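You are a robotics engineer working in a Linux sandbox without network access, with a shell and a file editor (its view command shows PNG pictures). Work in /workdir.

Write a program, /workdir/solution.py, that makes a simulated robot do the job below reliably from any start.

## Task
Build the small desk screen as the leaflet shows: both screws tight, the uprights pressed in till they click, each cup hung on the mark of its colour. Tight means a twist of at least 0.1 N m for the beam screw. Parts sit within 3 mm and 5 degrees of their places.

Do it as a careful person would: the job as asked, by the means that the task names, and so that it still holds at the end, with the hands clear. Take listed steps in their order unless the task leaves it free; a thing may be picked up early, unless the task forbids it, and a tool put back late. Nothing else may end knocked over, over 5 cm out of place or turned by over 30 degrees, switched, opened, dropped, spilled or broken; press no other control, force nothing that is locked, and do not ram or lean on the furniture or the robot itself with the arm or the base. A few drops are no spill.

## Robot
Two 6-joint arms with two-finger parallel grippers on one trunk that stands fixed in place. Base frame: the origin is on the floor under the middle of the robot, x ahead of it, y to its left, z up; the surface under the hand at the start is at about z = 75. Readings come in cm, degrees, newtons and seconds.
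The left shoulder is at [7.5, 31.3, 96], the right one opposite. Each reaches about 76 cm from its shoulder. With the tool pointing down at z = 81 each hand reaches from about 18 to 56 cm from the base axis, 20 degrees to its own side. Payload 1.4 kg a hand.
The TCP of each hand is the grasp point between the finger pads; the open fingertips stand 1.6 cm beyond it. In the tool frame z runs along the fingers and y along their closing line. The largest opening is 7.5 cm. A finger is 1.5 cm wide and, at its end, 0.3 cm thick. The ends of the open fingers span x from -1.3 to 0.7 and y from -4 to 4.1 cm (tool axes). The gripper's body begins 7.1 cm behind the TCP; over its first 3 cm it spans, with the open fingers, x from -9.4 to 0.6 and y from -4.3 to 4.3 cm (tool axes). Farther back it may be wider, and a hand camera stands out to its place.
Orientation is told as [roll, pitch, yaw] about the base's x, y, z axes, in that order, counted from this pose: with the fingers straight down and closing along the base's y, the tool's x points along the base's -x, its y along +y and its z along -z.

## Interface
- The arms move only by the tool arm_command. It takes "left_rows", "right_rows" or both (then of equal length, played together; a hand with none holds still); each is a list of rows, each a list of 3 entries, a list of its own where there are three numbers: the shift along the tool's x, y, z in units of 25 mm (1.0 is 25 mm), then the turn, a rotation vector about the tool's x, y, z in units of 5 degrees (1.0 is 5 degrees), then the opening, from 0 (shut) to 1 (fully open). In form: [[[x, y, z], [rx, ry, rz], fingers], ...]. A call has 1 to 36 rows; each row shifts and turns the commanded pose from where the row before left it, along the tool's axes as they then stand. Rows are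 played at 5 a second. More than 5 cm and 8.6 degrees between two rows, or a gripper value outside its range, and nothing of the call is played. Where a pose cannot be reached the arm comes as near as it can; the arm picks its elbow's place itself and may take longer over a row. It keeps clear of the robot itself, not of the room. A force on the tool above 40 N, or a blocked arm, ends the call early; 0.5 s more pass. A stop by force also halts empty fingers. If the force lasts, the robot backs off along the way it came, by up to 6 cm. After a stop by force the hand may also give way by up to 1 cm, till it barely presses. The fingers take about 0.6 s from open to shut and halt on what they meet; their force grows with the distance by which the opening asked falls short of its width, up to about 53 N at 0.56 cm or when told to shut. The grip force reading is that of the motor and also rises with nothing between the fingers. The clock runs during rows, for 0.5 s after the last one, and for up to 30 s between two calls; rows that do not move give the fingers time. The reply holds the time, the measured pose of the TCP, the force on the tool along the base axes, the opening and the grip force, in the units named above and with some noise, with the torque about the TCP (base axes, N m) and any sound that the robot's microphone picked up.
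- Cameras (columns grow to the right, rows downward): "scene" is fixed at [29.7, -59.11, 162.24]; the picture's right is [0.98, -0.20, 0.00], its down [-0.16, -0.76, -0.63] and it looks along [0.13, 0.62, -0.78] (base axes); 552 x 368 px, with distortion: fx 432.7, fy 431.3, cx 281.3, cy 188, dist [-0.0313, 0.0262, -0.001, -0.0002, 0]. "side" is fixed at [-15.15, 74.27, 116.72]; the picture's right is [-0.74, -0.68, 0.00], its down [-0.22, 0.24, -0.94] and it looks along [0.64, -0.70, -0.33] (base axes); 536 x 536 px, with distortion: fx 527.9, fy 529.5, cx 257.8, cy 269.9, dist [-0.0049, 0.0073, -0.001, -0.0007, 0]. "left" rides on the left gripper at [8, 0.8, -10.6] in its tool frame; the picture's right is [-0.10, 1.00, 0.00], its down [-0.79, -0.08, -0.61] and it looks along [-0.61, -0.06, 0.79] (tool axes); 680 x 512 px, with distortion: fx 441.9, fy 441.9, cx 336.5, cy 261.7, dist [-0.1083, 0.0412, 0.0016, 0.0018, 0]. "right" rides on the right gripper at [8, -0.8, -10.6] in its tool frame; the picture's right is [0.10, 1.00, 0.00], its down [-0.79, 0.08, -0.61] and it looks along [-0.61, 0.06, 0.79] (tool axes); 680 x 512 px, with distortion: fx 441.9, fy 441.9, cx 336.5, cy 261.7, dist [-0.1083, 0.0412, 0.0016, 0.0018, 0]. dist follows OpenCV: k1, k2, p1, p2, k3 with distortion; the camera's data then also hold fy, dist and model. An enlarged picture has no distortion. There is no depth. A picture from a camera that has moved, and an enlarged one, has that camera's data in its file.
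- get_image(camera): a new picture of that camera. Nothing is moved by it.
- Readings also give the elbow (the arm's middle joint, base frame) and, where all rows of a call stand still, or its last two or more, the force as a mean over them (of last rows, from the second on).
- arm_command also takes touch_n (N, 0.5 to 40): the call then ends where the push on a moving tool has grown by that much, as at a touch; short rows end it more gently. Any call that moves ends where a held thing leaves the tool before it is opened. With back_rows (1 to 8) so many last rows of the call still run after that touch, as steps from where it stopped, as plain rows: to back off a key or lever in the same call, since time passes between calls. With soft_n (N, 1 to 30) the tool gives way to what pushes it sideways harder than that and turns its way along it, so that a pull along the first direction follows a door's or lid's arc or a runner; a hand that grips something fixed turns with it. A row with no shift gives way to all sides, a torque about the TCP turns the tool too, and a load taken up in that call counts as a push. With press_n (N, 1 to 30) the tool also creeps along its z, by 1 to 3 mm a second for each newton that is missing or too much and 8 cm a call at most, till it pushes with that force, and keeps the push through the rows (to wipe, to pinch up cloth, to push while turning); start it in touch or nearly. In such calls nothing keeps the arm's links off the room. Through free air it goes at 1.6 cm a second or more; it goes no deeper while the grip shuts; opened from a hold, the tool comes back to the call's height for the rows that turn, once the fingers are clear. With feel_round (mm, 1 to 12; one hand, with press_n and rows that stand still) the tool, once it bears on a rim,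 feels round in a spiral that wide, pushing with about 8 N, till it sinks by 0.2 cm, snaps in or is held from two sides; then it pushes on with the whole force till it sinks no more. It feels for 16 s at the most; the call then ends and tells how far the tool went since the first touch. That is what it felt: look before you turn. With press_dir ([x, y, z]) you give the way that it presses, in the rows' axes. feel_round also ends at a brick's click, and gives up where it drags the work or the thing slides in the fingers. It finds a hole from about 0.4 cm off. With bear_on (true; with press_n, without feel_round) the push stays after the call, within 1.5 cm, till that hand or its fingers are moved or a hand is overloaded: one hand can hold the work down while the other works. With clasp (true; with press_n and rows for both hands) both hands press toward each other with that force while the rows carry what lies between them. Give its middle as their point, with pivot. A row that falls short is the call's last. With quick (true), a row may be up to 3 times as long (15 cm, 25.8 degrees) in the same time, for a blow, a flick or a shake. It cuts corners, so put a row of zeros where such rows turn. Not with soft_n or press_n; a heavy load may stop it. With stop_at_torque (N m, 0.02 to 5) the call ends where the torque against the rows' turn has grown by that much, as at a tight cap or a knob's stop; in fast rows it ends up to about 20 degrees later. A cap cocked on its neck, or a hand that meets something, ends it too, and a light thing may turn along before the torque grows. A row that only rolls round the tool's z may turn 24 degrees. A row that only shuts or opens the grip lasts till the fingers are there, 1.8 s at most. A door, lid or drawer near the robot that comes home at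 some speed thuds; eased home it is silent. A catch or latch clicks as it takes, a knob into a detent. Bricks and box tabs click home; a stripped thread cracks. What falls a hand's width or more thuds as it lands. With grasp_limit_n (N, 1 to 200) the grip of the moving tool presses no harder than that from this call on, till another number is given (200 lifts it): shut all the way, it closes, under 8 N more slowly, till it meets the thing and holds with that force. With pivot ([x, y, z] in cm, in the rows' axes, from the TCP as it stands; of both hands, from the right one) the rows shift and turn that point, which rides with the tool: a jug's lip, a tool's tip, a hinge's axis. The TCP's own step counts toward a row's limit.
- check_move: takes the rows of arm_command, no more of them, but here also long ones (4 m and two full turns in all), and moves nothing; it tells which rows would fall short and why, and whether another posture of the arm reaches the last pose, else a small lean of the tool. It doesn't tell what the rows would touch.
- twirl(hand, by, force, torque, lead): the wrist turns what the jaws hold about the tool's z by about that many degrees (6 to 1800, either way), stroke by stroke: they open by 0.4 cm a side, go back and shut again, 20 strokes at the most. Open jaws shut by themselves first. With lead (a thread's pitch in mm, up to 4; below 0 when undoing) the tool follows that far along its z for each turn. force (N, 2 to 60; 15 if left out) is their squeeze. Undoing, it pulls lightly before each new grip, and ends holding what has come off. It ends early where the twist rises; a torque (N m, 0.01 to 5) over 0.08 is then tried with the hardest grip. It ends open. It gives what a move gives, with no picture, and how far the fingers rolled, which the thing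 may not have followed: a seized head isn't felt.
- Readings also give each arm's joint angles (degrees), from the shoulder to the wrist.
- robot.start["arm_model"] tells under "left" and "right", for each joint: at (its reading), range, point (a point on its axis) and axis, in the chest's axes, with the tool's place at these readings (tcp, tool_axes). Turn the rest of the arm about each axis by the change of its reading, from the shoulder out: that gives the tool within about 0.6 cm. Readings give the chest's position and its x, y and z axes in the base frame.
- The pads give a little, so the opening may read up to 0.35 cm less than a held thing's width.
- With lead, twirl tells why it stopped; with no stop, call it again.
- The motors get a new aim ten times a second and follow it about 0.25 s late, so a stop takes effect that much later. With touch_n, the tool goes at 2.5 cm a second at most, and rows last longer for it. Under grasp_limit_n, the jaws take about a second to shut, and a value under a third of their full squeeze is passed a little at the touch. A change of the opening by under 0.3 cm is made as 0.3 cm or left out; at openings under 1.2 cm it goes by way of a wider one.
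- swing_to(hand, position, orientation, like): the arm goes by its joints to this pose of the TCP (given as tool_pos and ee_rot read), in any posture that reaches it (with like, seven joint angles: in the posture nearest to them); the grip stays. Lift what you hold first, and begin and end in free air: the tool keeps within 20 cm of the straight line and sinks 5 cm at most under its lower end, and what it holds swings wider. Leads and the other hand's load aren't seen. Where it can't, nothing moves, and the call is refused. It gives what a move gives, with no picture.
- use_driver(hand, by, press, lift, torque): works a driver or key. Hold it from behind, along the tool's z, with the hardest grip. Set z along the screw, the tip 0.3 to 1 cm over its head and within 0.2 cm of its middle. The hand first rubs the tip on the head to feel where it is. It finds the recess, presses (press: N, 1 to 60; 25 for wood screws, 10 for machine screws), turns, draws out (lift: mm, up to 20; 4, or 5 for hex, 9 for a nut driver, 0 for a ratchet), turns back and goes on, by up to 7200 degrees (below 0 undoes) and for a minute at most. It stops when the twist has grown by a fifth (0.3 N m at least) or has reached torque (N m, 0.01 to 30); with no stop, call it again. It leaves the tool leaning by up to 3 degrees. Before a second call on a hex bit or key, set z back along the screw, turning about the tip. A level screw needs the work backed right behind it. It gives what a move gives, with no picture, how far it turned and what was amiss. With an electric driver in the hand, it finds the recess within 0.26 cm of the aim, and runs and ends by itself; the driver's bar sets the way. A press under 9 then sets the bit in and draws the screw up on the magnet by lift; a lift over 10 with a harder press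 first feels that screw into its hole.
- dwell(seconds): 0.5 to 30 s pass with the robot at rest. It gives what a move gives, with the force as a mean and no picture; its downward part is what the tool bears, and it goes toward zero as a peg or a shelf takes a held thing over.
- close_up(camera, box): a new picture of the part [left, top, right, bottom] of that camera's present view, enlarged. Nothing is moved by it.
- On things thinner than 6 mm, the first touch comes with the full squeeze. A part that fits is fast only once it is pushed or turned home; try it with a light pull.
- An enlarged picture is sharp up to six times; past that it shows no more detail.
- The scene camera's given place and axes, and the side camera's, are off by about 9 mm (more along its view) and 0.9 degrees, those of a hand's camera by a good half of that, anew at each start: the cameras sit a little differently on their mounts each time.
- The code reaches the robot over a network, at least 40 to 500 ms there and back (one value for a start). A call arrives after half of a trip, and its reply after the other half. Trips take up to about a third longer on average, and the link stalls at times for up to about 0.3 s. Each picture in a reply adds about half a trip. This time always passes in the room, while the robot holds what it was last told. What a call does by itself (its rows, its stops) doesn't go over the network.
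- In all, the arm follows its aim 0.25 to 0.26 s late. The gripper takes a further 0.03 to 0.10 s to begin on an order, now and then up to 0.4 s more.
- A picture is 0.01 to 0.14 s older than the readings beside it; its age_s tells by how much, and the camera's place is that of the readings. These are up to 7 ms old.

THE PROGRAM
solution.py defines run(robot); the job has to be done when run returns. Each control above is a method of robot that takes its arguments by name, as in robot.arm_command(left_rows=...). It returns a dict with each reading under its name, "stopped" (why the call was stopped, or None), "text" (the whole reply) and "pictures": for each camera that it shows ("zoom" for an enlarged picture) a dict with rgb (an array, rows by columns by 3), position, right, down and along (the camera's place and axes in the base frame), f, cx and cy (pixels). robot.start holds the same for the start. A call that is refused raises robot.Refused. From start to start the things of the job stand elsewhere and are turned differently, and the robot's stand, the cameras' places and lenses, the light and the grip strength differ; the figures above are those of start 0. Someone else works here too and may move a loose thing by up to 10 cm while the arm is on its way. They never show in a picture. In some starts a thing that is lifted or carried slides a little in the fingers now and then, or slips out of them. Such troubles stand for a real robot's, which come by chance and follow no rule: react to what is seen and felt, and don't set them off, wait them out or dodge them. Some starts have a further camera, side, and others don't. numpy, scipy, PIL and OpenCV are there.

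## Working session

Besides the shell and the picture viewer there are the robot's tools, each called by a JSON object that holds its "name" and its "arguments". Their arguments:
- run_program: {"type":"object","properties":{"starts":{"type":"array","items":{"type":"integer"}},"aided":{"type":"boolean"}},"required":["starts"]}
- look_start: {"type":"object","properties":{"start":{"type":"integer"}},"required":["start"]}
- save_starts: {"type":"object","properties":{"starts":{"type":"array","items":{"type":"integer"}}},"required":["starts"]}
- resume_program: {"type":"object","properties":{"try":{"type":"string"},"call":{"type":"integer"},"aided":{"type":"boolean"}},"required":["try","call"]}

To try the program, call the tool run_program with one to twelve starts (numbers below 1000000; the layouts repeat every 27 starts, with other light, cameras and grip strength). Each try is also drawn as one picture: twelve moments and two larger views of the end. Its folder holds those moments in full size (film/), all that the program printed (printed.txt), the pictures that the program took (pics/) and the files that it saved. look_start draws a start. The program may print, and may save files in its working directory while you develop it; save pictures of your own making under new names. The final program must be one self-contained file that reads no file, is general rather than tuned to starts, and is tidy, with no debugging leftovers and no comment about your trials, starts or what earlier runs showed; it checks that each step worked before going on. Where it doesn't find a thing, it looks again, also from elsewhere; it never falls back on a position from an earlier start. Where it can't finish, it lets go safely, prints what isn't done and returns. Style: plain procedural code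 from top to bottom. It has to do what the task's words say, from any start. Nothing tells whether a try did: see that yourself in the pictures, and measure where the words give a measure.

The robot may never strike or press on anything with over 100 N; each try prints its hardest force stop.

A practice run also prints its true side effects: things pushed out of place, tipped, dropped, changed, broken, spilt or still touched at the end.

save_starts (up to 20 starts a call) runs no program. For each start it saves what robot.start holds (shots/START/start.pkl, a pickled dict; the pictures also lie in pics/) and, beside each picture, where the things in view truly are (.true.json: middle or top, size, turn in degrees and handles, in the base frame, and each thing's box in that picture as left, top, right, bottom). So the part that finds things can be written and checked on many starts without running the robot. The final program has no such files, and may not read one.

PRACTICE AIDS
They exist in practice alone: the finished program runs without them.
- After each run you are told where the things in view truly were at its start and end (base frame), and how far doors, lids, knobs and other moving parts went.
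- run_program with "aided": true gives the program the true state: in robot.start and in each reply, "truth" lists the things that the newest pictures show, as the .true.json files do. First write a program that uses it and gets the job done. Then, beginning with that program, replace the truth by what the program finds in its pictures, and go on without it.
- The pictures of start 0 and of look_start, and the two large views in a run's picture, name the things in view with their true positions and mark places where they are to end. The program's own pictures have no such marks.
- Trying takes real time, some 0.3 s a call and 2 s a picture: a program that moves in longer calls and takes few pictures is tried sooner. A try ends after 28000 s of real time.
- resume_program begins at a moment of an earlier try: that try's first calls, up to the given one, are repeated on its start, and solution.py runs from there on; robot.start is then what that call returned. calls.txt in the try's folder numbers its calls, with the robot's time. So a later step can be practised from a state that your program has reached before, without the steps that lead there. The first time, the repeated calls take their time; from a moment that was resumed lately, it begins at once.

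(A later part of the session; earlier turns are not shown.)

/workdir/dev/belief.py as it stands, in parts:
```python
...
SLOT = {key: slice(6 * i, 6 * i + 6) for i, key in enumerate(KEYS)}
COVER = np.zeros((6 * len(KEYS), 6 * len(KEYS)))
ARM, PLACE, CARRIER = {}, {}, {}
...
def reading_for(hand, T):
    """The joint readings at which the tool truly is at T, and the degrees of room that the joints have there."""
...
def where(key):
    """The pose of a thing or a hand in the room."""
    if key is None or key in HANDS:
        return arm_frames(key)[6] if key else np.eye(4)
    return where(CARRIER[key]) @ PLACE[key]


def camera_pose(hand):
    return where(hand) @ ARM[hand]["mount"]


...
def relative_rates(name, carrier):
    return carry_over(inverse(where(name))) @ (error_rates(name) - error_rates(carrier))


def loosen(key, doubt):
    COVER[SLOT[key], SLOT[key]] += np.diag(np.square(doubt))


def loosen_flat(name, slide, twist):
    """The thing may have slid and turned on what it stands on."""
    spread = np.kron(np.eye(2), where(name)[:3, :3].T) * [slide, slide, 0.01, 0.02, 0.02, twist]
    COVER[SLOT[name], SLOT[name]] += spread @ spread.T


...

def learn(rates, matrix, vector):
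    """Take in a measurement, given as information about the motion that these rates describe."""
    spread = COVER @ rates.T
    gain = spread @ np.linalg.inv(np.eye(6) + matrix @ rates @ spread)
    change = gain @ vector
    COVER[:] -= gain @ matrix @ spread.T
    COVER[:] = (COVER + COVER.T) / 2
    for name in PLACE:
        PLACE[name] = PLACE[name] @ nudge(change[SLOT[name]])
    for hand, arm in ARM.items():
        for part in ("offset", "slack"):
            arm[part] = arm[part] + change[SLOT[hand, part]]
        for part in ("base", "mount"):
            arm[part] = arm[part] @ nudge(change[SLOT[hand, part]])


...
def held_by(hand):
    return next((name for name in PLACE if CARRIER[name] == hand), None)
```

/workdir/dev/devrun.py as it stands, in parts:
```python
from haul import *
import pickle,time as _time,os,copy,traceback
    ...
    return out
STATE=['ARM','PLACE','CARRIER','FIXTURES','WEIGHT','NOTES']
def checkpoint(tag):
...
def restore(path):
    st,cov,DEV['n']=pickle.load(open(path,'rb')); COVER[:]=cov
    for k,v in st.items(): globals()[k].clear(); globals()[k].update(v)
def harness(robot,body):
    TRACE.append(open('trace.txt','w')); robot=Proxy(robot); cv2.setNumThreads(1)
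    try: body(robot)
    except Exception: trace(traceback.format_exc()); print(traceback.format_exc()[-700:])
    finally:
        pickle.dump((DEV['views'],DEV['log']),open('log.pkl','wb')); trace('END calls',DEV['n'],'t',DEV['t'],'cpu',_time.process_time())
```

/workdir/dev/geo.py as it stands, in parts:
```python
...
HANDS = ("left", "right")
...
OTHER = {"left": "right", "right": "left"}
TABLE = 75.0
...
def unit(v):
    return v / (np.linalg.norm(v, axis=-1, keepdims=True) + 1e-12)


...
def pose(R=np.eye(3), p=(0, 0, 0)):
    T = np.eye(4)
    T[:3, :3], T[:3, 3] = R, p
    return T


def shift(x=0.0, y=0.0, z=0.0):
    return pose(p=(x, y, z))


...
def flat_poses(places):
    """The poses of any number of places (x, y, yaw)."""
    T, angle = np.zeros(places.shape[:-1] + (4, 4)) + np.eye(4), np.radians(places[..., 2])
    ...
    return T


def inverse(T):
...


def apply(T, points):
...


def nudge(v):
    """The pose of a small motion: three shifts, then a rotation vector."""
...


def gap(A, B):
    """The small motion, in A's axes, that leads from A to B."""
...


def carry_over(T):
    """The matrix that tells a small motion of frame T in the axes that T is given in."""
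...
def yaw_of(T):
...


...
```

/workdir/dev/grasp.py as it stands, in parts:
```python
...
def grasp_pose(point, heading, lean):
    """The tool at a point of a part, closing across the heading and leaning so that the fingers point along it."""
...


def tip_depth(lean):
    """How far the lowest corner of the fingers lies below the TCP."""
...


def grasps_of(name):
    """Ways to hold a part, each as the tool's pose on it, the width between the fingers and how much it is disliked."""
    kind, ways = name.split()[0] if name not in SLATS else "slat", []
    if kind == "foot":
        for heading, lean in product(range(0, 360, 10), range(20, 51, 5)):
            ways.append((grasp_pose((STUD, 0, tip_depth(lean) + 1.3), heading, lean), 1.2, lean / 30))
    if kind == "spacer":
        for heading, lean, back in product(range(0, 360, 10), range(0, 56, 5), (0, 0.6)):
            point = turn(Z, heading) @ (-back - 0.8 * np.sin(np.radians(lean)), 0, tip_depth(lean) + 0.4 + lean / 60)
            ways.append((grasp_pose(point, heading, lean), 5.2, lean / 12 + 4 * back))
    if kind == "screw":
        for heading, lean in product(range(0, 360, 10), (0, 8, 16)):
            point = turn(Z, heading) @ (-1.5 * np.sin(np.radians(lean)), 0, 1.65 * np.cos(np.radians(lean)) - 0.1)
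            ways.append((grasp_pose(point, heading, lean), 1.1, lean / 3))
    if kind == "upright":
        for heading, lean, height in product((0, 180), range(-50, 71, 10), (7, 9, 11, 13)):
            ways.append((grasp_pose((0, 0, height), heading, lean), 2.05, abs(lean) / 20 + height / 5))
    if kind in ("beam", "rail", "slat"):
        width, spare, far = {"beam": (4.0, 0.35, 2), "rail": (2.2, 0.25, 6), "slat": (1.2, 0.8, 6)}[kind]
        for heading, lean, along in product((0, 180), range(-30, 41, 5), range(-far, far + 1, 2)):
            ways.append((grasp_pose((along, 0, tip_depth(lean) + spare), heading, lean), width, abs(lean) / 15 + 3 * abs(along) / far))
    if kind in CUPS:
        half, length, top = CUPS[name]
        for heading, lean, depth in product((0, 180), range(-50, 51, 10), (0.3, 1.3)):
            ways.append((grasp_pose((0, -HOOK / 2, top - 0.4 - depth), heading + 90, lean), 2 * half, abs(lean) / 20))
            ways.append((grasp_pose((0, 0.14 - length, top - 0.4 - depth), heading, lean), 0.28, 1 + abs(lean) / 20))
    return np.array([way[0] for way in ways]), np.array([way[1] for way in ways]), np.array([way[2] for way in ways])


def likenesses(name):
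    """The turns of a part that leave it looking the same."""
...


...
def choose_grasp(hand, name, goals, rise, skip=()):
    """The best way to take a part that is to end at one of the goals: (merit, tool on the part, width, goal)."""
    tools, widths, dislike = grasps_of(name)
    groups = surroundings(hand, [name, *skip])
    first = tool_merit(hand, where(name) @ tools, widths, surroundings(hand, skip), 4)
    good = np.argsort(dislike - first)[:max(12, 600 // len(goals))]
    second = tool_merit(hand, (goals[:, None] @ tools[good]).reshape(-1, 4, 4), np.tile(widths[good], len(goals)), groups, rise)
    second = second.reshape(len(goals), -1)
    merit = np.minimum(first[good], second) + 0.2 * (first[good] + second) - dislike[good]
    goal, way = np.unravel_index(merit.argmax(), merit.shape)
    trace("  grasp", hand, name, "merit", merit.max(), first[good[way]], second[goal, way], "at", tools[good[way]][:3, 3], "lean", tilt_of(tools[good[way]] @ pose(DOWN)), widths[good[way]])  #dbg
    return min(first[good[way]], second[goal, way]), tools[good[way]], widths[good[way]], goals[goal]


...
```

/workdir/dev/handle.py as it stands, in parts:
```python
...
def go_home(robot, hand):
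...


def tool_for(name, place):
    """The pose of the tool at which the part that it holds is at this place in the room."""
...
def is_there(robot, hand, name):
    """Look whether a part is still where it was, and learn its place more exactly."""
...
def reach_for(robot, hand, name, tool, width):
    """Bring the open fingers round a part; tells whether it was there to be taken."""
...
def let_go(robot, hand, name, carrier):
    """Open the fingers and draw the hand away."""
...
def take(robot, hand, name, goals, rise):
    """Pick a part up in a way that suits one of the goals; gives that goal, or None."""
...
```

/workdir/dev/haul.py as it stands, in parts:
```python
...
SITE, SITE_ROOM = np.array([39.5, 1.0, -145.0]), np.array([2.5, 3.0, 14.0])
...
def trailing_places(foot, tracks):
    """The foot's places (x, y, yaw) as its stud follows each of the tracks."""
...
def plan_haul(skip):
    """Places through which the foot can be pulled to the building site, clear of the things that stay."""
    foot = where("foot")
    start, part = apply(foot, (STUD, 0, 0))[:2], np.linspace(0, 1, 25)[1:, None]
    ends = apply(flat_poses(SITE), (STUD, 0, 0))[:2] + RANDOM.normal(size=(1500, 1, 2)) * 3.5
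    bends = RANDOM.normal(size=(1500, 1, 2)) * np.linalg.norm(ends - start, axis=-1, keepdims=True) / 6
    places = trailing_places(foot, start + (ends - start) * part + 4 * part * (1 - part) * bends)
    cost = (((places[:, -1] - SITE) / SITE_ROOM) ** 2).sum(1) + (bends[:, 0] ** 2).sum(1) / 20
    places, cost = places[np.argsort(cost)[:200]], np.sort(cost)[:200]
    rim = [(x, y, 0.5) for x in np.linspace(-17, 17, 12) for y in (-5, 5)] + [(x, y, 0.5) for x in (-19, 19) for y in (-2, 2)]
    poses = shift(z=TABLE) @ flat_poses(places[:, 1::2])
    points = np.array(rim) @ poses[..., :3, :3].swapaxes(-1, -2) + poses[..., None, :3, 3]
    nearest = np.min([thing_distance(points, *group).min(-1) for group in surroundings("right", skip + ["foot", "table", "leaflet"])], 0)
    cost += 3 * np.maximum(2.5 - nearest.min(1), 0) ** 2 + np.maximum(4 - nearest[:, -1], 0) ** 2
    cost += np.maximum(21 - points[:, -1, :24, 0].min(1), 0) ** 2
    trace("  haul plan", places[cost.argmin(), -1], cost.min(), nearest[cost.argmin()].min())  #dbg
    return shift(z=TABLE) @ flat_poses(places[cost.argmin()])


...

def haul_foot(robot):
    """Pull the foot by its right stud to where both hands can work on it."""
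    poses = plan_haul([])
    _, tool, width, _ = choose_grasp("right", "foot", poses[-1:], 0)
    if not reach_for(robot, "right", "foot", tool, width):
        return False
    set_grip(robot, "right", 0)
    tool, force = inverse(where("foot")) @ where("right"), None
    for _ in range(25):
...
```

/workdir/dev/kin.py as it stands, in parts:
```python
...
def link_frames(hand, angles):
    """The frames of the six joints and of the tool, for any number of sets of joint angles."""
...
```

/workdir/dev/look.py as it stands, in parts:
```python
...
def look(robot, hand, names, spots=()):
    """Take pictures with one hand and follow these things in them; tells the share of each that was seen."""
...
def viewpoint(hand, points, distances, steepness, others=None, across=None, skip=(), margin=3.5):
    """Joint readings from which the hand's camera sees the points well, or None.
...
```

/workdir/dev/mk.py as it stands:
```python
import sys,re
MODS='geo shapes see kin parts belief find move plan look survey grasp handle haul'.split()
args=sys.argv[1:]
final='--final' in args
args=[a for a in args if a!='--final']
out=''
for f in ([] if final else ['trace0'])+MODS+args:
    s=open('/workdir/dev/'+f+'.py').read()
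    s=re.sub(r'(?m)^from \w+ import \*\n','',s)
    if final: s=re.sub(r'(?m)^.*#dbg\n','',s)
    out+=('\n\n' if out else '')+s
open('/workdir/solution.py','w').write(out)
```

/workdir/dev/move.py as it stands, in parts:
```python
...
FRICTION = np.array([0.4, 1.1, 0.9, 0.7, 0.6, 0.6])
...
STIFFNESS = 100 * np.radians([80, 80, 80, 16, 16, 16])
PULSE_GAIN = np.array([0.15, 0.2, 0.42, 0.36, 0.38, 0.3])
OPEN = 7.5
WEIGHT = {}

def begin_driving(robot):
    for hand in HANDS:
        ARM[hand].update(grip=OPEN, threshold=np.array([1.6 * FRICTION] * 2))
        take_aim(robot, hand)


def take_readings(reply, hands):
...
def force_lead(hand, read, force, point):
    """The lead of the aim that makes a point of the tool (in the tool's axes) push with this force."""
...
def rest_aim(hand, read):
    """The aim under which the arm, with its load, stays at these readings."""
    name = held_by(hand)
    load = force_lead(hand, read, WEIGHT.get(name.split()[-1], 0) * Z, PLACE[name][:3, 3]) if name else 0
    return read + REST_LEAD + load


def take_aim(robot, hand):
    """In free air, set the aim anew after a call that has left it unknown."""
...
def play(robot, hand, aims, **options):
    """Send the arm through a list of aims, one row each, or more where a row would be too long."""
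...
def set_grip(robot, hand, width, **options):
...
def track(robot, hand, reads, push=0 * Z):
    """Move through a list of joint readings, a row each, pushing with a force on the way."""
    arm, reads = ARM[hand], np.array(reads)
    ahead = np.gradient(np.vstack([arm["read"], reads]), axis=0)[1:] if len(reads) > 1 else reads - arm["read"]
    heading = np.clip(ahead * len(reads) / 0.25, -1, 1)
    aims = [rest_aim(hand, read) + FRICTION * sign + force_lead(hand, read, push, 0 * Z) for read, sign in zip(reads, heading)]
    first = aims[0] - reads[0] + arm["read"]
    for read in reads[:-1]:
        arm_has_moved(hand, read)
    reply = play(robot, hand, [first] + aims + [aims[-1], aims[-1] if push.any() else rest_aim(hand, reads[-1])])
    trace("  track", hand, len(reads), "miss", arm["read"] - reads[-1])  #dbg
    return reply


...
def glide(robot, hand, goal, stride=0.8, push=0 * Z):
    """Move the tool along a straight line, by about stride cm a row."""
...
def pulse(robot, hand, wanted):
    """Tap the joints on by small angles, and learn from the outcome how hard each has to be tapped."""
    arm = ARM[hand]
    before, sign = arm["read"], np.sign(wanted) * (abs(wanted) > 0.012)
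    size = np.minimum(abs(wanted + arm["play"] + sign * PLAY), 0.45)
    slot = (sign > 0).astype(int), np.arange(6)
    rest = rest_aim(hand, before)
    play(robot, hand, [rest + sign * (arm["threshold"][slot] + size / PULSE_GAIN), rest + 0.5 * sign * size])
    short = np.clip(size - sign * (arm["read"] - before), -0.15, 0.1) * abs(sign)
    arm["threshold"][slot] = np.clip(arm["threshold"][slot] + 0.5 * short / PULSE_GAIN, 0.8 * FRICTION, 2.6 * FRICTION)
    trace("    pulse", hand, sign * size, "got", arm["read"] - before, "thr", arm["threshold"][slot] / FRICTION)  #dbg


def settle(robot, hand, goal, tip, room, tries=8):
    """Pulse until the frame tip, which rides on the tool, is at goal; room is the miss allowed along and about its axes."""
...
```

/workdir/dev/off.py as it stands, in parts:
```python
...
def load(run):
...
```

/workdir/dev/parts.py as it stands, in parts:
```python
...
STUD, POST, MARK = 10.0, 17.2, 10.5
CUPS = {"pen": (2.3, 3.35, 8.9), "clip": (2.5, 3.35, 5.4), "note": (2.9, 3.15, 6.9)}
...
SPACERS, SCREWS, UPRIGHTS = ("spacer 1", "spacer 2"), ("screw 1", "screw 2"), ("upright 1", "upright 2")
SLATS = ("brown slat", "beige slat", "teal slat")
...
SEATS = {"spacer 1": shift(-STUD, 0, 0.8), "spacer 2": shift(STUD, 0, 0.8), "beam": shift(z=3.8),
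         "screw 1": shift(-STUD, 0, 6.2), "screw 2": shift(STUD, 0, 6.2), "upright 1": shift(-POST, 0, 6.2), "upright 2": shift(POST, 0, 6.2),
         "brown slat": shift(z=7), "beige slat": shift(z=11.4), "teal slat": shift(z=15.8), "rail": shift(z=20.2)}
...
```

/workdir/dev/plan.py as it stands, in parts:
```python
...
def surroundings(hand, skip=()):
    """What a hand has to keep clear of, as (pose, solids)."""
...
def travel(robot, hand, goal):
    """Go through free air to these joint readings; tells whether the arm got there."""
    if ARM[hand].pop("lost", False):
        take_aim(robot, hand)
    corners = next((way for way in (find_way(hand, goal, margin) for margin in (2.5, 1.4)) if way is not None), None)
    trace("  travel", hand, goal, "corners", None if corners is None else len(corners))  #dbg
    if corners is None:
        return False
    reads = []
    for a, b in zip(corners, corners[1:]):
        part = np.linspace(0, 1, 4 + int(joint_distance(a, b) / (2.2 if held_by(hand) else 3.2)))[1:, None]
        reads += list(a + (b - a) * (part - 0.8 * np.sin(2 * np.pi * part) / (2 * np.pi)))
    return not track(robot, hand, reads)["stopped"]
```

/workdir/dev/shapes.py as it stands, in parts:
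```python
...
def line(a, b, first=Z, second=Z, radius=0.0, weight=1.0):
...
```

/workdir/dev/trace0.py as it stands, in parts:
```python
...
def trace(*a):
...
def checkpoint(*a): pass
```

```bash
cd /workdir/dev; cat > t9.py <<'E'
import pickle,glob,numpy as np,cv2,sys
E=np.array([0.4,1.1,0.9,0.7,0.6,0.6])
W=230;H=200
im=np.full((4*H,6*W,3),255,np.uint8)
for si,f in enumerate(sorted(glob.glob(f'/workdir/runs/{sys.argv[1]}*/probe.pkl'))):
    O=pickle.load(open(f,'rb'))
    for top in(1,2):
        row=si*2+top-1
        for j in range(6):
            x0,y0=j*W,row*H
            for a in (1,2,3): cv2.line(im,(x0+int(a*70),y0),(x0+int(a*70),y0+H),(220,220,220))
            for a in (0,0.5,1): cv2.line(im,(x0,y0+170-int(a*130)),(x0+W,y0+170-int(a*130)),(220,220,220))
            cv2.rectangle(im,(x0,y0),(x0+W,y0+H),(0,0,0)); cv2.putText(im,f's{si} top{top} j{j+1}',(x0+3,y0+12),0,0.4,(0,0,0))
            for pi,t,amp,got in O:
                if t==top:
                    p=(x0+int(abs(amp[j])/E[j]*70),y0+max(2,170-int(got[j]*np.sign(amp[j])*130)))
                    cv2.circle(im,p,2,[(255,0,0),(0,160,0),(0,0,255)][pi],-1 if amp[j]>0 else 1)
cv2.imwrite('/tmp/g.png',im)
E
python3 t9.py 020
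```

```text
(no output)
```

View /tmp/g.png

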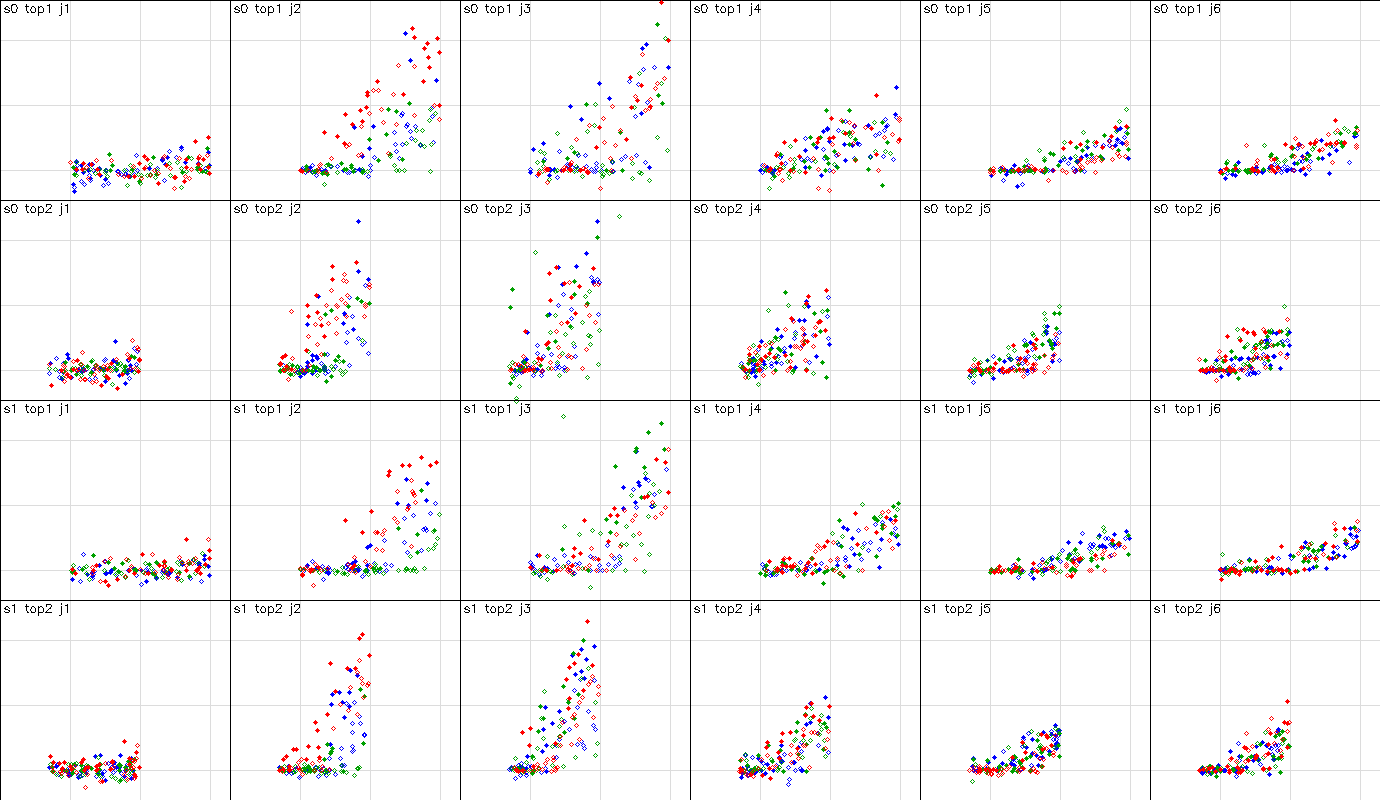

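```bash
cd /workdir/dev; cat > t8.py <<'E'
from move import *
import pickle,glob,numpy as np,sys
np.set_printoptions(precision=2,suppress=True,linewidth=190,sign=' ',floatmode='fixed')
O=pickle.load(open(glob.glob(f'/workdir/runs/018*')[0]+'/probe.pkl','rb'))
VAR=[(12,2.2,1.0,[1,1,1,1,1,1]),(12,2.2,1.0,[1,1,-1,1,1,1]),(24,2.2,1.0,[1,1,1,1,1,1]),(24,2.2,1.0,[1,1,-1,1,1,1]),(24,3.0,1.0,[1,1,1,1,1,1]),(24,1.7,0.8,[1,1,1,1,1,1])]
for dec in (1,2,3):
  P=[];G=[]
  for b in range(8):
    S=O[36*b:36*b+36]; hand=S[0][0]; last=S[0][4]; T=link_frames(hand,last)[6]; p=[];g=[]
    for hand,q,vi,s,aim,bb,r in S[1:]:
        n,hi,lo,ph=VAR[vi]
        for a in [aim+s*(-1)**k*a*FRICTION*np.array(ph) for k,a in enumerate(np.linspace(hi,lo,n))]+[aim]:
            step=gap(link_frames(hand,last)[6],link_frames(hand,a)[6])
            pieces=1+int(max(np.linalg.norm(step[:3])/4.5,np.linalg.norm(step[3:])/8))
            F=link_frames(hand,np.linspace(last,a,pieces+1))[6]
            for A,B in zip(F,F[1:]):
                u=np.repeat([2.5,5],3); T=T@nudge((gap(A,B)/u).round(dec)*u)
            last=a
        p.append(gap(link_frames(hand,aim)[6],T)); g.append(gap(link_frames(hand,aim)[6],link_frames(hand,r)[6]))
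    P.append(p-np.mean(p,0)); G.append(g-np.mean(g,0))
  P=np.vstack(P);G=np.vstack(G)
  print(dec,P.std(0),G.std(0),np.array([np.corrcoef(P[:,i],G[:,i])[0,1] for i in range(6)]))
for b in range(8):
    S=O[36*b:36*b+36]; e=np.array([o[6]-o[4] for o in S]); s=np.array([o[3] for o in S]); e0=e-e.mean(0)
    print(b,'corr sign',np.array([np.corrcoef(s,e[:,i])[0,1] for i in range(6)]),'auto',(e0[1:]*e0[:-1]).mean(0)/e0.var(0),'sd',e.std(0))
E
python3 t8.py
```

```text
1 [ 2.24  2.10  1.34  2.42  2.05  1.45] [ 0.16  0.16  0.18  0.27  0.28  0.13] [ 0.02 -0.08 -0.00  0.00 -0.22 -0.01]
2 [ 0.07  0.09  0.09  0.16  0.14  0.18] [ 0.16  0.16  0.18  0.27  0.28  0.13] [ 0.04  0.10 -0.09  0.11 -0.04  0.07]
3 [ 0.01  0.01  0.01  0.02  0.02  0.02] [ 0.16  0.16  0.18  0.27  0.28  0.13] [ 0.04  0.09  0.02 -0.01  0.09 -0.04]
0 corr sign [-0.20  0.25 -0.54 -0.15  0.04  0.05] auto [ 0.31  0.15 -0.07  0.22  0.04  0.57] sd [ 0.12  0.14  0.24  0.15  0.10  0.15]
1 corr sign [ 0.03  0.48  0.23  0.17  0.17  0.38] auto [ 0.17  0.42  0.17  0.14 -0.03  0.51] sd [ 0.11  0.18  0.28  0.16  0.09  0.11]
2 corr sign [ 0.17 -0.09  0.01 -0.24  0.05 -0.13] auto [ 0.28  0.58  0.66  0.56  0.38  0.04] sd [ 0.09  0.39  0.86  0.48  0.09  0.10]
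3 corr sign [ 0.12  0.06 -0.15  0.00 -0.25 -0.08] auto [ 0.29  0.44  0.63  0.50  0.19  0.44] sd [ 0.12  0.20  0.18  0.15  0.13  0.12]
4 corr sign [-0.30  0.21 -0.08 -0.50 -0.18 -0.08] auto [ 0.25  0.14  0.28  0.32 -0.19 -0.10] sd [ 0.13  0.20  0.16  0.17  0.09  0.13]
5 corr sign [ 0.16  0.26 -0.21  0.21  0.28  0.39] auto [ 0.10  0.57  0.68  0.69  0.45  0.25] sd [ 0.11  0.30  0.60  0.35  0.13  0.16]
6 corr sign [ 0.13  0.17  0.16 -0.43 -0.22 -0.00] auto [-0.04  0.47  0.33  0.40 -0.16 -0.08] sd [ 0.08  0.25  0.86  0.35  0.13  0.08]
7 corr sign [ 0.19  0.39 -0.30  0.02  0.24 -0.20] auto [ 0.15 -0.26  0.41  0.42  0.03  0.19] sd [ 0.12  0.15  0.15  0.17  0.13  0.14]
```

```bash
cd /workdir/dev; python3 - <<'E'
s=open('move.py').read()
s=s.replace('''PULSE_GAIN = np.array([0.15, 0.2, 0.42, 0.36, 0.38, 0.3])
''','''PULSE_FLOOR = np.array([1.0, 1.7, 1.5, 1.0, 1.1, 1.1])
PULSE_GAIN = np.array([0.35, 0.35, 0.65, 0.33, 0.4, 0.4])
ELBOW = np.eye(6)[2]
''')
s=s.replace("threshold=np.array([1.6 * FRICTION] * 2)","threshold=np.array([PULSE_FLOOR] * 2)")
s=s.replace('''    rest = rest_aim(hand, before)
    play(robot, hand, [rest + sign * (arm["threshold"][slot] + size / PULSE_GAIN), rest + 0.5 * sign * size])
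''','''    rest, tap = rest_aim(hand, before), sign * (arm["threshold"][slot] + size / PULSE_GAIN)
    play(robot, hand, [rest + tap * (1 - ELBOW), rest, rest, rest + tap * ELBOW, rest])
''')
s=s.replace("0.8 * FRICTION, 2.6 * FRICTION)","0.5 * PULSE_FLOOR, 1.7 * PULSE_FLOOR)").replace('arm["threshold"][slot] / FRICTION)','arm["threshold"][slot] / PULSE_FLOOR)')
s=s.replace('''trace("  track", hand, len(reads), "miss", arm["read"] - reads[-1])''','''trace("  track", hand, len(reads), "miss", arm["read"] - reads[-1], *([held_by(hand), force_lead(hand, arm["read"], Z, PLACE[held_by(hand)][:3, 3])] if held_by(hand) else []))''')
open('move.py','w').write(s)
s=open('plan.py').read()
s=s.replace('''    return not track(robot, hand, reads)["stopped"]''','''    arrived = not track(robot, hand, reads)["stopped"]
    take_aim(robot, hand)
    return arrived''')
open('plan.py','w').write(s)
s=open('haul.py').read()
i=s.index('def haul_foot')
s=s[:i]+'''def stud_of(foot):
    return foot[..., :3, 3] + STUD * foot[..., :3, 0]


def trail_to(stud):
    """The foot's pose once its stud has been pulled straight to this point."""
    track = np.linspace(stud_of(where("foot")), stud, 5)[1:, :2]
    return shift(z=TABLE) @ flat_poses(trailing_places(where("foot"), track)[-1])


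def drag_foot(robot, poses):
    """Pull the foot through these poses with the hand that grips its stud, pushing as hard as it takes."""
    tool, force = inverse(where("foot")) @ where("right"), 9.0
    for _ in range(10):
        stud = stud_of(where("foot"))
        ahead = np.linalg.norm(stud_of(poses) - stud, axis=1)
        if ahead[-1] < 1 or ahead.argmin() == len(poses) - 1 or ARM["right"]["width"] < 0.8:
            break
        goal = trail_to(stud_of(poses[np.flatnonzero(ahead < max(3.5, ahead.min() + 1)).max()]))
        heading = unit(stud_of(goal) - stud)
        glide(robot, "right", goal @ tool, 0.7, force * heading)
        reached = stud_of(where("right") @ inverse(tool))
        force = min(force + 1.5 * (stud_of(goal) - reached) @ heading, 22)
        PLACE["foot"] = trail_to(reached)
        loosen_flat("foot", 0.8, 3)
        loosen(("right", "slack"), [0.2, 0.2, 0.2, 0.6, 0.6, 0.3])
        look(robot, "right", ["foot"])
        trace("  haul", where("foot")[:2, 3], yaw_of(where("foot")), "force", force, "slip", gap(where("foot") @ tool, where("right")), ARM["right"]["width"])  #dbg


def haul_foot(robot):
    """Pull the foot by its right stud, a stretch at a time, to where both hands can work on it."""
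    for _ in range(7):
        poses = plan_haul([])
        lengths = np.linalg.norm(stud_of(poses) - stud_of(where("foot")), axis=1)
        if lengths[-1] < 2:
            return True
        poses = poses[lengths < 0.01 + lengths[-1] / np.ceil(lengths[-1] / 13)]
        _, tool, width, _ = choose_grasp("right", "foot", shift(-5) @ poses[-1:], 0, ["table"])
        if not reach_for(robot, "right", "foot", tool, width):
            return False
        set_grip(robot, "right", 0)
        drag_foot(robot, poses)
        let_go(robot, "right", "foot", None)
        loosen_flat("foot", 0.5, 2)
        is_there(robot, "right", "foot")
    return False
'''
s=s.replace('''start, part = apply(foot, (STUD, 0, 0))[:2]''','''start, part = stud_of(foot)[:2]''').replace('''apply(flat_poses(SITE), (STUD, 0, 0))[:2]''','''stud_of(flat_poses(SITE))[:2]''')
open('haul.py','w').write(s)
s=open('grasp.py').read()
s=s.replace('''range(20, 51, 5)):
            ways.append((grasp_pose((STUD, 0, tip_depth(lean) + 1.3), heading, lean), 1.2, lean / 30))''','''range(0, 51, 5)):
            ways.append((grasp_pose((STUD, 0, tip_depth(lean) + 1.3), heading, lean) @ shift(0.3), 1.2, lean / 20))''')
s=s.replace("surroundings(hand, skip), 4)","surroundings(hand, set(skip) - {\"table\"}), 4)") if 0 else s
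open('grasp.py','w').write(s)
s=open('haul.py').read()
s=s.replace(''', 0, ["table"])''',''', 0)''')
open('haul.py','w').write(s)
E
cat > x1.py <<'E'
def body(robot):
    restore('/workdir/runs/016_start0/cp_clear.pkl')
    for h in HANDS: ARM[h]['threshold']=np.array([PULSE_FLOOR]*2)
    print('haul',haul_foot(robot)); checkpoint('haul')
def run(robot): harness(robot,body)
E
python3 mk.py devrun x1; sed -n 86,88p ../runs/016*/calls.txt
```

```text
86 184.8 s arm_command
87 184.9 s get_image
88 193.2 s arm_command
```

{"name": "resume_program", "arguments": {"try": "016_start0", "call": 87, "aided": true}}

```text
start 0: the program ran to its end; ended at 311 s after 80 calls; force stops 0; side effects: none; picture: runs/021_start0/film.png
truly, at the start (base frame, cm): screen foot middle [61.5, 7.0, 77.4], turned -90.0 degrees; round spacer middle [72.6, 31.4, 76.5], turned -164.0 degrees; round spacer middle [63.0, 36.4, 76.5], turned -167.0 degrees; short beam middle [42.4, -13.1, 76.2], turned -84.0 degrees; felt slat middle [34.7, 29.9, 77.8], turned -92.0 degrees; felt slat middle [38.5, 29.8, 77.8], turned -92.0 degrees; felt slat middle [30.9, 30.0, 77.8], turned -92.0 degrees; top rail middle [33.5, -12.7, 75.7], turned -92.0 degrees; pen cup middle [53.1, -14.9, 79.4], turned -84.0 degrees; clip cup middle [52.9, -22.1, 77.7], turned -92.0 degrees; note cup middle [52.6, -33.1, 78.4], turned -83.0 degrees; beam screw middle [49.5, 32.5, 77.2], turned 172.0 degrees; grooved upright middle [53.8, 41.5, 84.5], turned -98.0 degrees; beam screw middle [49.0, 28.5, 77.2], turned 172.0 degrees; grooved upright middle [53.0, 35.5, 84.5], turned -98.0 degrees; slat rest middle [34.7, 29.9, 76.0], turned -92.0 degrees
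truly, at the end (base frame, cm): screen foot middle [38.8, 4.1, 77.4], turned -140.0 degrees; round spacer middle [72.6, 31.4, 76.5], turned -164.0 degrees; round spacer middle [63.0, 36.4, 76.5], turned -167.0 degrees; short beam middle [42.3, -34.6, 76.2], turned -90.0 degrees; felt slat middle [34.7, 29.9, 77.8], turned -92.0 degrees; felt slat middle [38.5, 29.8, 77.8], turned -92.0 degrees; felt slat middle [30.9, 30.0, 77.8], turned -92.0 degrees; top rail middle [26.2, -31.1, 75.7], turned -86.0 degrees; pen cup middle [54.9, -43.8, 79.4], turned -89.0 degrees; clip cup middle [52.9, -22.1, 77.7], turned -92.0 degrees; note cup middle [52.6, -33.1, 78.4], turned -83.0 degrees; beam screw middle [49.5, 32.5, 77.2], turned 172.0 degrees; grooved upright middle [53.8, 41.5, 84.5], turned -98.0 degrees; beam screw middle [49.0, 28.5, 77.2], turned 172.0 degrees; grooved upright middle [53.0, 35.5, 84.5], turned -98.0 degrees; slat rest middle [34.7, 29.9, 76.0], turned -92.0 degrees
haul True
```

```bash
cd /workdir; grep -v "follow\|SHOW" runs/021*/trace.txt | cut -c1-170; cat runs/021*/calls.txt | sed -n '1,3p;$p'
```

```text
  haul plan [40.78 1.99 -157.27] 1.49 3.51
  grasp right foot merit 9.45 8.00 8.00 at [10.12 -0.21 2.89] lean 35.00 1.20
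  travel right [23.57 59.13 54.09 33.31 6.78 3.23] corners 4
  track right 27 miss [-0.13 0.18 -1.38 1.00 -0.15 0.17]
  is there foot 0.95 0.98
  track right 7 miss [-0.04 -1.10 1.21 -0.28 0.08 0.01]
  is there foot 0.96 0.99
  track right 6 miss [-0.04 -0.69 0.04 -0.08 0.06 0.08]
   settle right [0.66 0.09 0.56 -0.01 0.73 0.03]
    pulse right [0.04 0.45 0.31 -0.26 0.25 -0.10] got [-0.00 0.11 0.20 -0.19 0.19 -0.19] thr [1.06 1.08 1.05 1.10 1.07 0.90]
   settle right [0.51 0.07 0.45 0.04 0.59 -0.08]
    pulse right [0.04 0.45 0.19 -0.16 0.08 -0.00] got [0.02 0.19 -0.41 0.28 0.04 -0.01] thr [1.08 1.17 1.10 1.25 1.12 0.90]
   settle right [0.52 0.06 0.42 0.08 0.55 -0.09]
    pulse right [0.02 0.45 0.25 -0.18 0.06 0.00] got [0.12 0.20 -0.09 0.02 -0.00 -0.01] thr [0.93 1.25 1.15 1.40 1.20 0.90]
   settle right [0.41 -0.07 0.30 0.15 0.42 -0.01]
    pulse right [-0.34 0.35 0.21 -0.12 -0.38 0.25] got [-0.30 0.03 0.28 -0.11 -0.12 0.38] thr [1.05 1.34 1.12 1.42 1.11 0.85]
   settle right [0.24 -0.04 0.23 0.15 0.20 0.15]
    pulse right [-0.00 0.26 0.09 -0.13 -0.20 -0.00] got [-0.01 0.06 0.78 -0.05 -0.09 0.02] thr [1.05 1.42 1.04 1.53 1.23 0.90]
   settle right [-0.35 -0.07 0.00 0.21 -0.57 0.13]
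    pulse right [-0.00 -0.11 -0.18 -0.45 -0.11 -0.00] got [-0.06 0.02 -0.57 -0.17 -0.12 0.01] thr [1.05 1.08 0.92 1.68 1.22 0.90]
   settle right [0.06 0.05 0.10 0.01 0.07 0.13]
  track right 6 miss [-0.57 0.34 0.39 -2.68 -0.88 -0.37]
  haul [60.24 6.59] -93.23 force 10.94 slip [0.03 -0.00 0.01 5.30 -2.45 6.99] 1.16
  track right 5 miss [-0.38 0.03 0.62 -1.57 -1.56 -1.19]
  haul [59.13 6.94] -96.40 force 11.86 slip [0.07 -0.00 -0.02 4.34 -1.37 5.39] 1.19
  track right 6 miss [-0.25 -0.03 0.79 -2.03 -1.78 -1.05]
  haul [57.77 7.29] -101.03 force 12.71 slip [0.13 0.00 -0.04 4.47 -1.62 5.54] 1.19
  track right 6 miss [0.07 0.06 0.76 -1.69 -2.05 -1.34]
  haul [56.23 7.64] -106.15 force 13.15 slip [0.20 0.01 -0.06 4.32 -1.59 5.41] 1.19
  track right 4 miss [0.24 -0.12 0.95 -1.72 -1.58 -1.09]
  haul [55.34 7.88] -108.87 force 13.24 slip [0.23 -0.02 -0.09 2.68 -1.46 3.56] 1.16
  track right 11 miss [0.06 0.66 -0.37 -0.25 0.07 -0.07]
  is there foot 0.93 0.99
  haul plan [40.20 2.75 -155.36] 1.00 2.92
  grasp right foot merit 10.20 8.00 8.00 at [10.10 -0.26 2.99] lean 20.00 1.20
  travel right [31.72 62.37 41.87 60.31 -7.05 -31.42] corners 3
  track right 17 miss [0.02 -0.77 0.20 -0.25 0.28 0.01]
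  is there foot 0.86 0.95
  track right 8 miss [-0.03 -0.48 0.13 0.31 0.15 0.19]
  is there foot 0.97 0.96
  track right 5 miss [0.08 -0.36 0.13 0.37 0.07 -0.05]
   settle right [0.02 -0.03 0.44 0.02 -0.13 0.08]
    pulse right [-0.07 0.41 0.09 -0.45 -0.38 -0.18] got [-0.24 0.41 0.93 -0.96 -0.30 -0.20] thr [0.84 1.42 0.97 1.46 1.31 0.88]
   settle right [-0.30 0.22 -0.27 -0.28 -0.40 -0.05]
    pulse right [0.35 -0.34 -0.23 -0.21 0.42 -0.03] got [0.19 0.06 -0.32 -0.15 0.48 -0.02] thr [1.07 1.17 0.88 1.55 1.13 0.90]
   settle right [-0.17 0.06 -0.23 0.10 -0.22 -0.12]
    pulse right [0.00 -0.31 -0.10 0.13 0.00 0.22] got [0.11 -0.11 0.14 0.06 0.01 0.23] thr [0.84 1.25 0.93 1.10 1.31 0.85]
   settle right [-0.20 0.07 -0.23 0.09 -0.27 -0.08]
    pulse right [0.00 -0.23 -0.18 0.00 -0.00 0.02] got [-0.02 -0.15 0.62 -0.27 0.06 0.10] thr [0.84 1.32 0.98 1.55 1.31 0.75]
   settle right [-0.40 0.15 -0.32 0.02 -0.52 0.07]
    pulse right [0.00 -0.33 -0.26 -0.19 -0.24 -0.21] got [0.00 -0.95 1.28 -1.06 -0.26 -0.19] thr [0.84 1.19 1.03 1.32 1.29 0.92]
   settle right [-0.21 0.11 -0.06 0.34 0.12 -0.06]
    pulse right [0.00 -0.07 -0.16 -0.25 0.00 -0.03] got [0.00 -0.07 0.08 -0.48 -0.03 -0.11] thr [0.84 1.19 1.09 1.09 1.29 0.83]
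   settle right [-0.04 0.02 -0.07 0.53 0.53 -0.24]
  track right 6 miss [0.08 0.21 0.81 -5.39 -3.43 1.42]
  haul [54.95 7.68] -110.31 force 12.23 slip [0.17 0.14 -0.03 3.04 -6.17 7.47] 1.16
  track right 6 miss [0.52 0.13 0.68 -3.93 -3.38 -0.08]
  haul [53.79 7.69] -113.28 force 13.97 slip [0.23 0.13 -0.05 2.56 -4.63 6.22] 1.19
  track right 6 miss [0.70 -0.20 1.25 -3.95 -3.01 0.08]
  haul [52.32 7.55] -116.21 force 15.12 slip [0.33 0.13 -0.05 2.04 -4.20 5.52] 1.19
  track right 5 miss [0.82 -0.15 1.06 -3.18 -2.91 -0.19]
  haul [50.78 7.35] -118.73 force 15.80 slip [0.45 0.14 -0.06 1.91 -3.48 4.99] 1.19
  track right 5 miss [1.03 -0.08 0.97 -2.56 -2.65 0.07]
  haul [49.23 7.20] -120.97 force 16.05 slip [0.55 0.14 -0.06 1.75 -3.18 4.08] 1.19
  track right 3 miss [0.59 -0.09 0.98 -2.69 -2.13 -0.18]
  haul [48.61 7.02] -121.94 force 16.54 slip [0.57 0.12 -0.05 0.92 -2.71 3.34] 1.19
  track right 3 miss [0.69 0.02 0.76 -2.31 -2.20 -0.89]
  haul [48.56 7.07] -121.83 force 17.00 slip [0.57 0.12 -0.05 0.89 -2.66 3.15] 1.19
  track right 11 miss [0.09 0.04 0.77 -0.81 0.17 0.02]
  is there foot 0.93 0.96
  haul plan [39.89 2.52 -145.77] 1.93 2.13
  grasp right foot merit 11.20 8.00 8.00 at [10.15 0.26 2.95] lean 0.00 1.20
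  travel right [40.95 54.63 56.81 70.56 3.43 74.95] corners 3
  track right 25 miss [0.13 -0.96 0.99 -0.66 -0.04 -0.28]
  is there foot 0.92 0.92
  track right 7 miss [0.01 -0.66 0.28 0.01 -0.09 0.06]
  is there foot 0.90 0.87
  track right 6 miss [0.11 -0.98 0.79 -0.35 0.05 0.02]
   settle right [0.04 -0.00 0.58 -0.49 0.14 0.06]
    pulse right [-0.11 0.45 0.16 -0.45 0.00 0.10] got [-0.14 0.74 0.01 -0.23 0.01 0.08] thr [0.81 1.30 1.02 1.25 1.29 0.77]
   settle right [-0.02 -0.11 0.05 -0.06 0.03 0.10]
  track right 6 miss [-0.32 0.08 0.31 -3.18 -1.08 2.11]
  haul [47.41 6.17] -125.30 force 11.37 slip [0.20 -0.07 0.15 3.47 0.21 1.98] 1.27
  track right 6 miss [-0.07 0.12 0.46 -2.36 -1.01 1.12]
  haul [45.44 5.29] -129.46 force 12.48 slip [0.26 -0.09 0.20 2.20 0.22 0.98] 1.24
  track right 7 miss [-0.16 0.01 0.83 -2.96 -0.68 0.80]
  haul [43.21 4.75] -133.24 force 13.45 slip [0.33 -0.05 0.40 1.97 -1.12 1.13] 1.24
  track right 6 miss [-0.12 0.24 0.96 -2.34 -0.61 1.11]
  haul [40.85 3.87] -136.66 force 13.90 slip [0.35 -0.07 0.52 1.33 -0.18 0.42] 1.22
  track right 5 miss [0.54 0.22 1.07 -1.00 -0.00 0.26]
  haul [38.72 3.52] -140.25 force 13.05 slip [0.35 -0.11 0.53 -0.09 0.41 -0.65] 1.19
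  track right 11 miss [-0.09 0.27 0.06 -0.16 -0.01 -0.02]
  is there foot 0.92 0.93
  haul plan [38.40 3.29 -141.53] 3.38 2.35
CHECKPOINT haul call 167 t 311.30 cpu 7.66
END calls 167 t 311.30 cpu 7.66
1 0.8 s swing_to
2 1.6 s swing_to
3 2.8 s arm_command
167 311.4 s get_image
```

```bash
cd /workdir/dev; python3 - <<'E'
s=open('parts.py').read()
s+='''

def kind_of(name):
    return "slat" if name in SLATS else "cup" if name in CUPS else name.split()[0]
'''
open('parts.py','w').write(s)
s=open('grasp.py').read()
s=s.replace('''    kind, ways = name.split()[0] if name not in SLATS else "slat", []''','''    kind, ways = kind_of(name), []''').replace('if kind in CUPS:','if kind == "cup":')
open('grasp.py','w').write(s)
s=open('move.py').read()
s=s.replace('WEIGHT.get(name.split()[-1], 0)','WEIGHT.get(kind_of(name), 0)').replace("WEIGHT = {}",'WEIGHT = {"beam": 3.0, "rail": 1.2, "cup": 0.5}')
open('move.py','w').write(s)
s=open('belief.py').read()
s=s.replace('''def learn(rates''','''def relabel(name, likeness):
    """Give a thing other axes, in which it looks the same."""
    rates, PLACE[name] = carry_over(inverse(likeness)), PLACE[name] @ likeness
    COVER[SLOT[name]] = rates @ COVER[SLOT[name]]
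    COVER[:, SLOT[name]] = COVER[:, SLOT[name]] @ rates.T


def learn(rates''')
open('belief.py','w').write(s)
s=open('devrun.py').read()
s=s.replace("from haul import *","from mate import *").replace("'WEIGHT',","")
s=s.replace("    for k,v in st.items(): globals()[k].clear(); globals()[k].update(v)","    for k,v in st.items():\n        if k in STATE: globals()[k].clear(); globals()[k].update(v)")
open('devrun.py','w').write(s)
s=open('mk.py').read()
s=s.replace("handle haul'","handle haul mate'")
open('mk.py','w').write(s)
E
cat > mate.py <<'E'
from haul import *
# ---------------------------------------------------------------- putting a part in its seat
# For each kind: how far above its seat it first meets what takes it, the places on it where it
# does so, and the miss allowed along and about its axes before it is lowered.

MATING = {"spacer": (4.0, [(0, 0, 0)], [0.05, 0.05, 0.12, 1.2, 1.2, 90]),
          "beam": (1.0, [(-STUD, 0, 0), (STUD, 0, 0)], [0.05, 0.05, 0.12, 1, 0.4, 0.25]),
          "screw": (2.0, [(0, 0, -2)], [0.04, 0.04, 0.1, 2, 2, 90]),
          "upright": (2.0, [(0, 0, -2)], [0.04, 0.04, 0.12, 0.8, 0.8, 1]),
          "slat": (0, [(-16.5, 0, 0), (16.5, 0, 0)], [0.06, 0.05, 0.15, 1, 0.4, 0.2]),
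          "rail": (1.1, [(-POST, 0, 0), (POST, 0, 0)], [0.06, 0.06, 0.12, 1.5, 0.4, 0.25]),
          "cup": (1.75, [(0, 0, 0)], [0.15, 0.06, 0.15, 1, 1.5, 1])}


def seat_of(name):
    """Where a part belongs in the room, going by the parts that take it."""
    kind = kind_of(name)
    if kind in ("slat", "rail"):
        left, right = (apply(where(upright), (0, 0, 14)) for upright in UPRIGHTS)
        along = unit(right - left)
        across = unit(np.cross(Z, along))
        return pose(np.c_[along, across, np.cross(along, across)], (left + right) / 2) @ inverse(SEATS["rail"]) @ SEATS[name]
    support = {"screw": "beam", "upright": "beam", "cup": "rail"}.get(kind)
    return where(support) @ inverse(SEATS[support]) @ SEATS[name] if support else where("foot") @ SEATS[name]


def entry_of(name):
    """How high above its seat a part first meets what takes it."""
    return SEATS["rail"][2, 3] - SEATS[name][2, 3] if name in SLATS else MATING[kind_of(name)][0]


def built():
    return ["foot"] + [name for name in SEATS if CARRIER.get(name) == "foot"]


def seat_miss(name):
    """How the part stands to its seat, in the seat's axes."""
    return gap(seat_of(name), where(name))


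def post_watcher(robot, hand, name):
    """Bring the other hand's camera to where it sees the part meet its seat."""
    seat, entry = seat_of(name), entry_of(name)
    tips = apply(shift(z=entry + 0.3) @ seat, MATING[kind_of(name)][1])
    points = [tip + offset for tip in tips for offset in 1.3 * np.array([X, -X, Y, -Y, 0 * Z])]
    others = reading_for(hand, np.array([tool_for(name, shift(z=up) @ seat) for up in (entry, entry + 3, 0)]))[0]
    span = np.linalg.norm(tips[0] - tips[-1])
    goal = viewpoint(OTHER[hand], points, (15 + span / 2, 30 + span), 20, others, camera_pose(hand)[:3, 2], [name], 2.5)
    return goal is not None and travel(robot, OTHER[hand], goal)


def watch(robot, hand, name, eyes):
    """Look closely at a part and at its seat."""
    tips = apply(where(name), MATING[kind_of(name)][1])
    for eye in eyes:
        shares = look(robot, eye, built() + [name], [(tip, 3.5 if name in SPACERS else 2.5) for tip in tips])
        trace("  watch", eye, name, shares[name], seat_miss(name), "sd", np.sqrt(np.diag(relative_rates(name, "foot") @ COVER @ relative_rates(name, "foot").T)))  #dbg


def line_up(robot, hand, name, height, eyes):
    """Hold a part at a height above its seat, as exactly as the cameras tell."""
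    _, tips, room = MATING[kind_of(name)]
    tip = shift(*np.mean(tips, 0))
    for _ in range(5):
        watch(robot, hand, name, eyes)
        goal = shift(z=height) @ seat_of(name) @ tip
        if np.linalg.norm(gap(where(name) @ tip, goal) / room) < 1.6:
            return True
        settle(robot, hand, goal, PLACE[name] @ tip, room, 12)
    return False


def fetch(robot, hand, name):
    """Take a part and hold it a little above its seat; tells which cameras see it there."""
    seat = seat_of(name)
    goal = take(robot, hand, name, seat @ likenesses(name), entry_of(name) + 2)
    if goal is None:
        return None
    relabel(name, inverse(goal) @ seat)
    if not travel(robot, hand, reading_for(hand, tool_for(name, shift(z=entry_of(name) + 2) @ seat))[0]):
        return None
    eyes = [hand] + [OTHER[hand]] * post_watcher(robot, hand, name)
    watch(robot, hand, name, eyes)
    glide(robot, hand, tool_for(name, shift(z=entry_of(name) + 0.6) @ seat_of(name)), 0.4)
    return eyes
E
cat > x1.py <<'E'
def feel(robot,hand,name,press=10,wide=3):
    d=where(hand)[:3,:3].T@-Z
    r=robot.arm_command(**{hand+'_rows':[[[0,0,0],[0,0,0],0.0]]*4},press_n=press,feel_round=wide,press_dir=d.tolist())
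    take_readings(r,[hand]); trace('FEEL',r['time'],seat_miss(name),r[hand+'_ft_force'])
    ARM[hand]['aim']=rest_aim(hand,ARM[hand]['read'])
def body(robot):
    restore('/workdir/runs/021_start0/cp_haul.pkl')
    go_home(robot,'right')
    hand='left'; name='spacer 1'
    eyes=fetch(robot,hand,name)
    print(line_up(robot,hand,name,entry_of(name)+0.25,eyes)); checkpoint('lined')
    feel(robot,hand,name)
    watch(robot,hand,name,eyes)
    take_aim(robot,hand); trace('AIM',seat_miss(name))
    watch(robot,hand,name,eyes)
def run(robot): harness(robot,body)
E
python3 mk.py devrun x1
```

```text
(no output)
```

{"name": "resume_program", "arguments": {"try": "021_start0", "call": 167, "aided": true}}

```text
start 0: the program ran to its end; ended at 421 s after 66 calls; force stops 0; side effects: screen spacer0 is still touched; picture: runs/022_start0/film.png
truly, at the start (base frame, cm): screen foot middle [61.5, 7.0, 77.4], turned -90.0 degrees; round spacer middle [72.6, 31.4, 76.5], turned -164.0 degrees; round spacer middle [63.0, 36.4, 76.5], turned -167.0 degrees; short beam middle [42.4, -13.1, 76.2], turned -84.0 degrees; felt slat middle [34.7, 29.9, 77.8], turned -92.0 degrees; felt slat middle [38.5, 29.8, 77.8], turned -92.0 degrees; felt slat middle [30.9, 30.0, 77.8], turned -92.0 degrees; top rail middle [33.5, -12.7, 75.7], turned -92.0 degrees; pen cup middle [53.1, -14.9, 79.4], turned -84.0 degrees; clip cup middle [52.9, -22.1, 77.7], turned -92.0 degrees; note cup middle [52.6, -33.1, 78.4], turned -83.0 degrees; beam screw middle [49.5, 32.5, 77.2], turned 172.0 degrees; grooved upright middle [53.8, 41.5, 84.5], turned -98.0 degrees; beam screw middle [49.0, 28.5, 77.2], turned 172.0 degrees; grooved upright middle [53.0, 35.5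, 84.5], turned -98.0 degrees; slat rest middle [34.7, 29.9, 76.0], turned -92.0 degrees
truly, at the end (base frame, cm): screen foot middle [38.8, 4.1, 77.4], turned -140.0 degrees; round spacer middle [46.9, 10.2, 81.4], turned 74.0 degrees; round spacer middle [63.0, 36.4, 76.5], turned -167.0 degrees; short beam middle [42.3, -34.6, 76.2], turned -90.0 degrees; felt slat middle [34.7, 29.9, 77.8], turned -92.0 degrees; felt slat middle [38.5, 29.8, 77.8], turned -92.0 degrees; felt slat middle [30.9, 30.0, 77.8], turned -92.0 degrees; top rail middle [26.2, -31.1, 75.7], turned -86.0 degrees; pen cup middle [54.9, -43.8, 79.4], turned -89.0 degrees; clip cup middle [52.9, -22.1, 77.7], turned -92.0 degrees; note cup middle [52.6, -33.1, 78.4], turned -83.0 degrees; beam screw middle [49.5, 32.5, 77.2], turned 172.0 degrees; grooved upright middle [53.8, 41.5, 84.5], turned -98.0 degrees; beam screw middle [49.0, 28.5, 77.2], turned 172.0 degrees; grooved upright middle [53.0, 35.5, 84.5], turned -98.0 degrees; slat rest middle [34.7, 29.9, 76.0], turned -92.0 degrees
True
```

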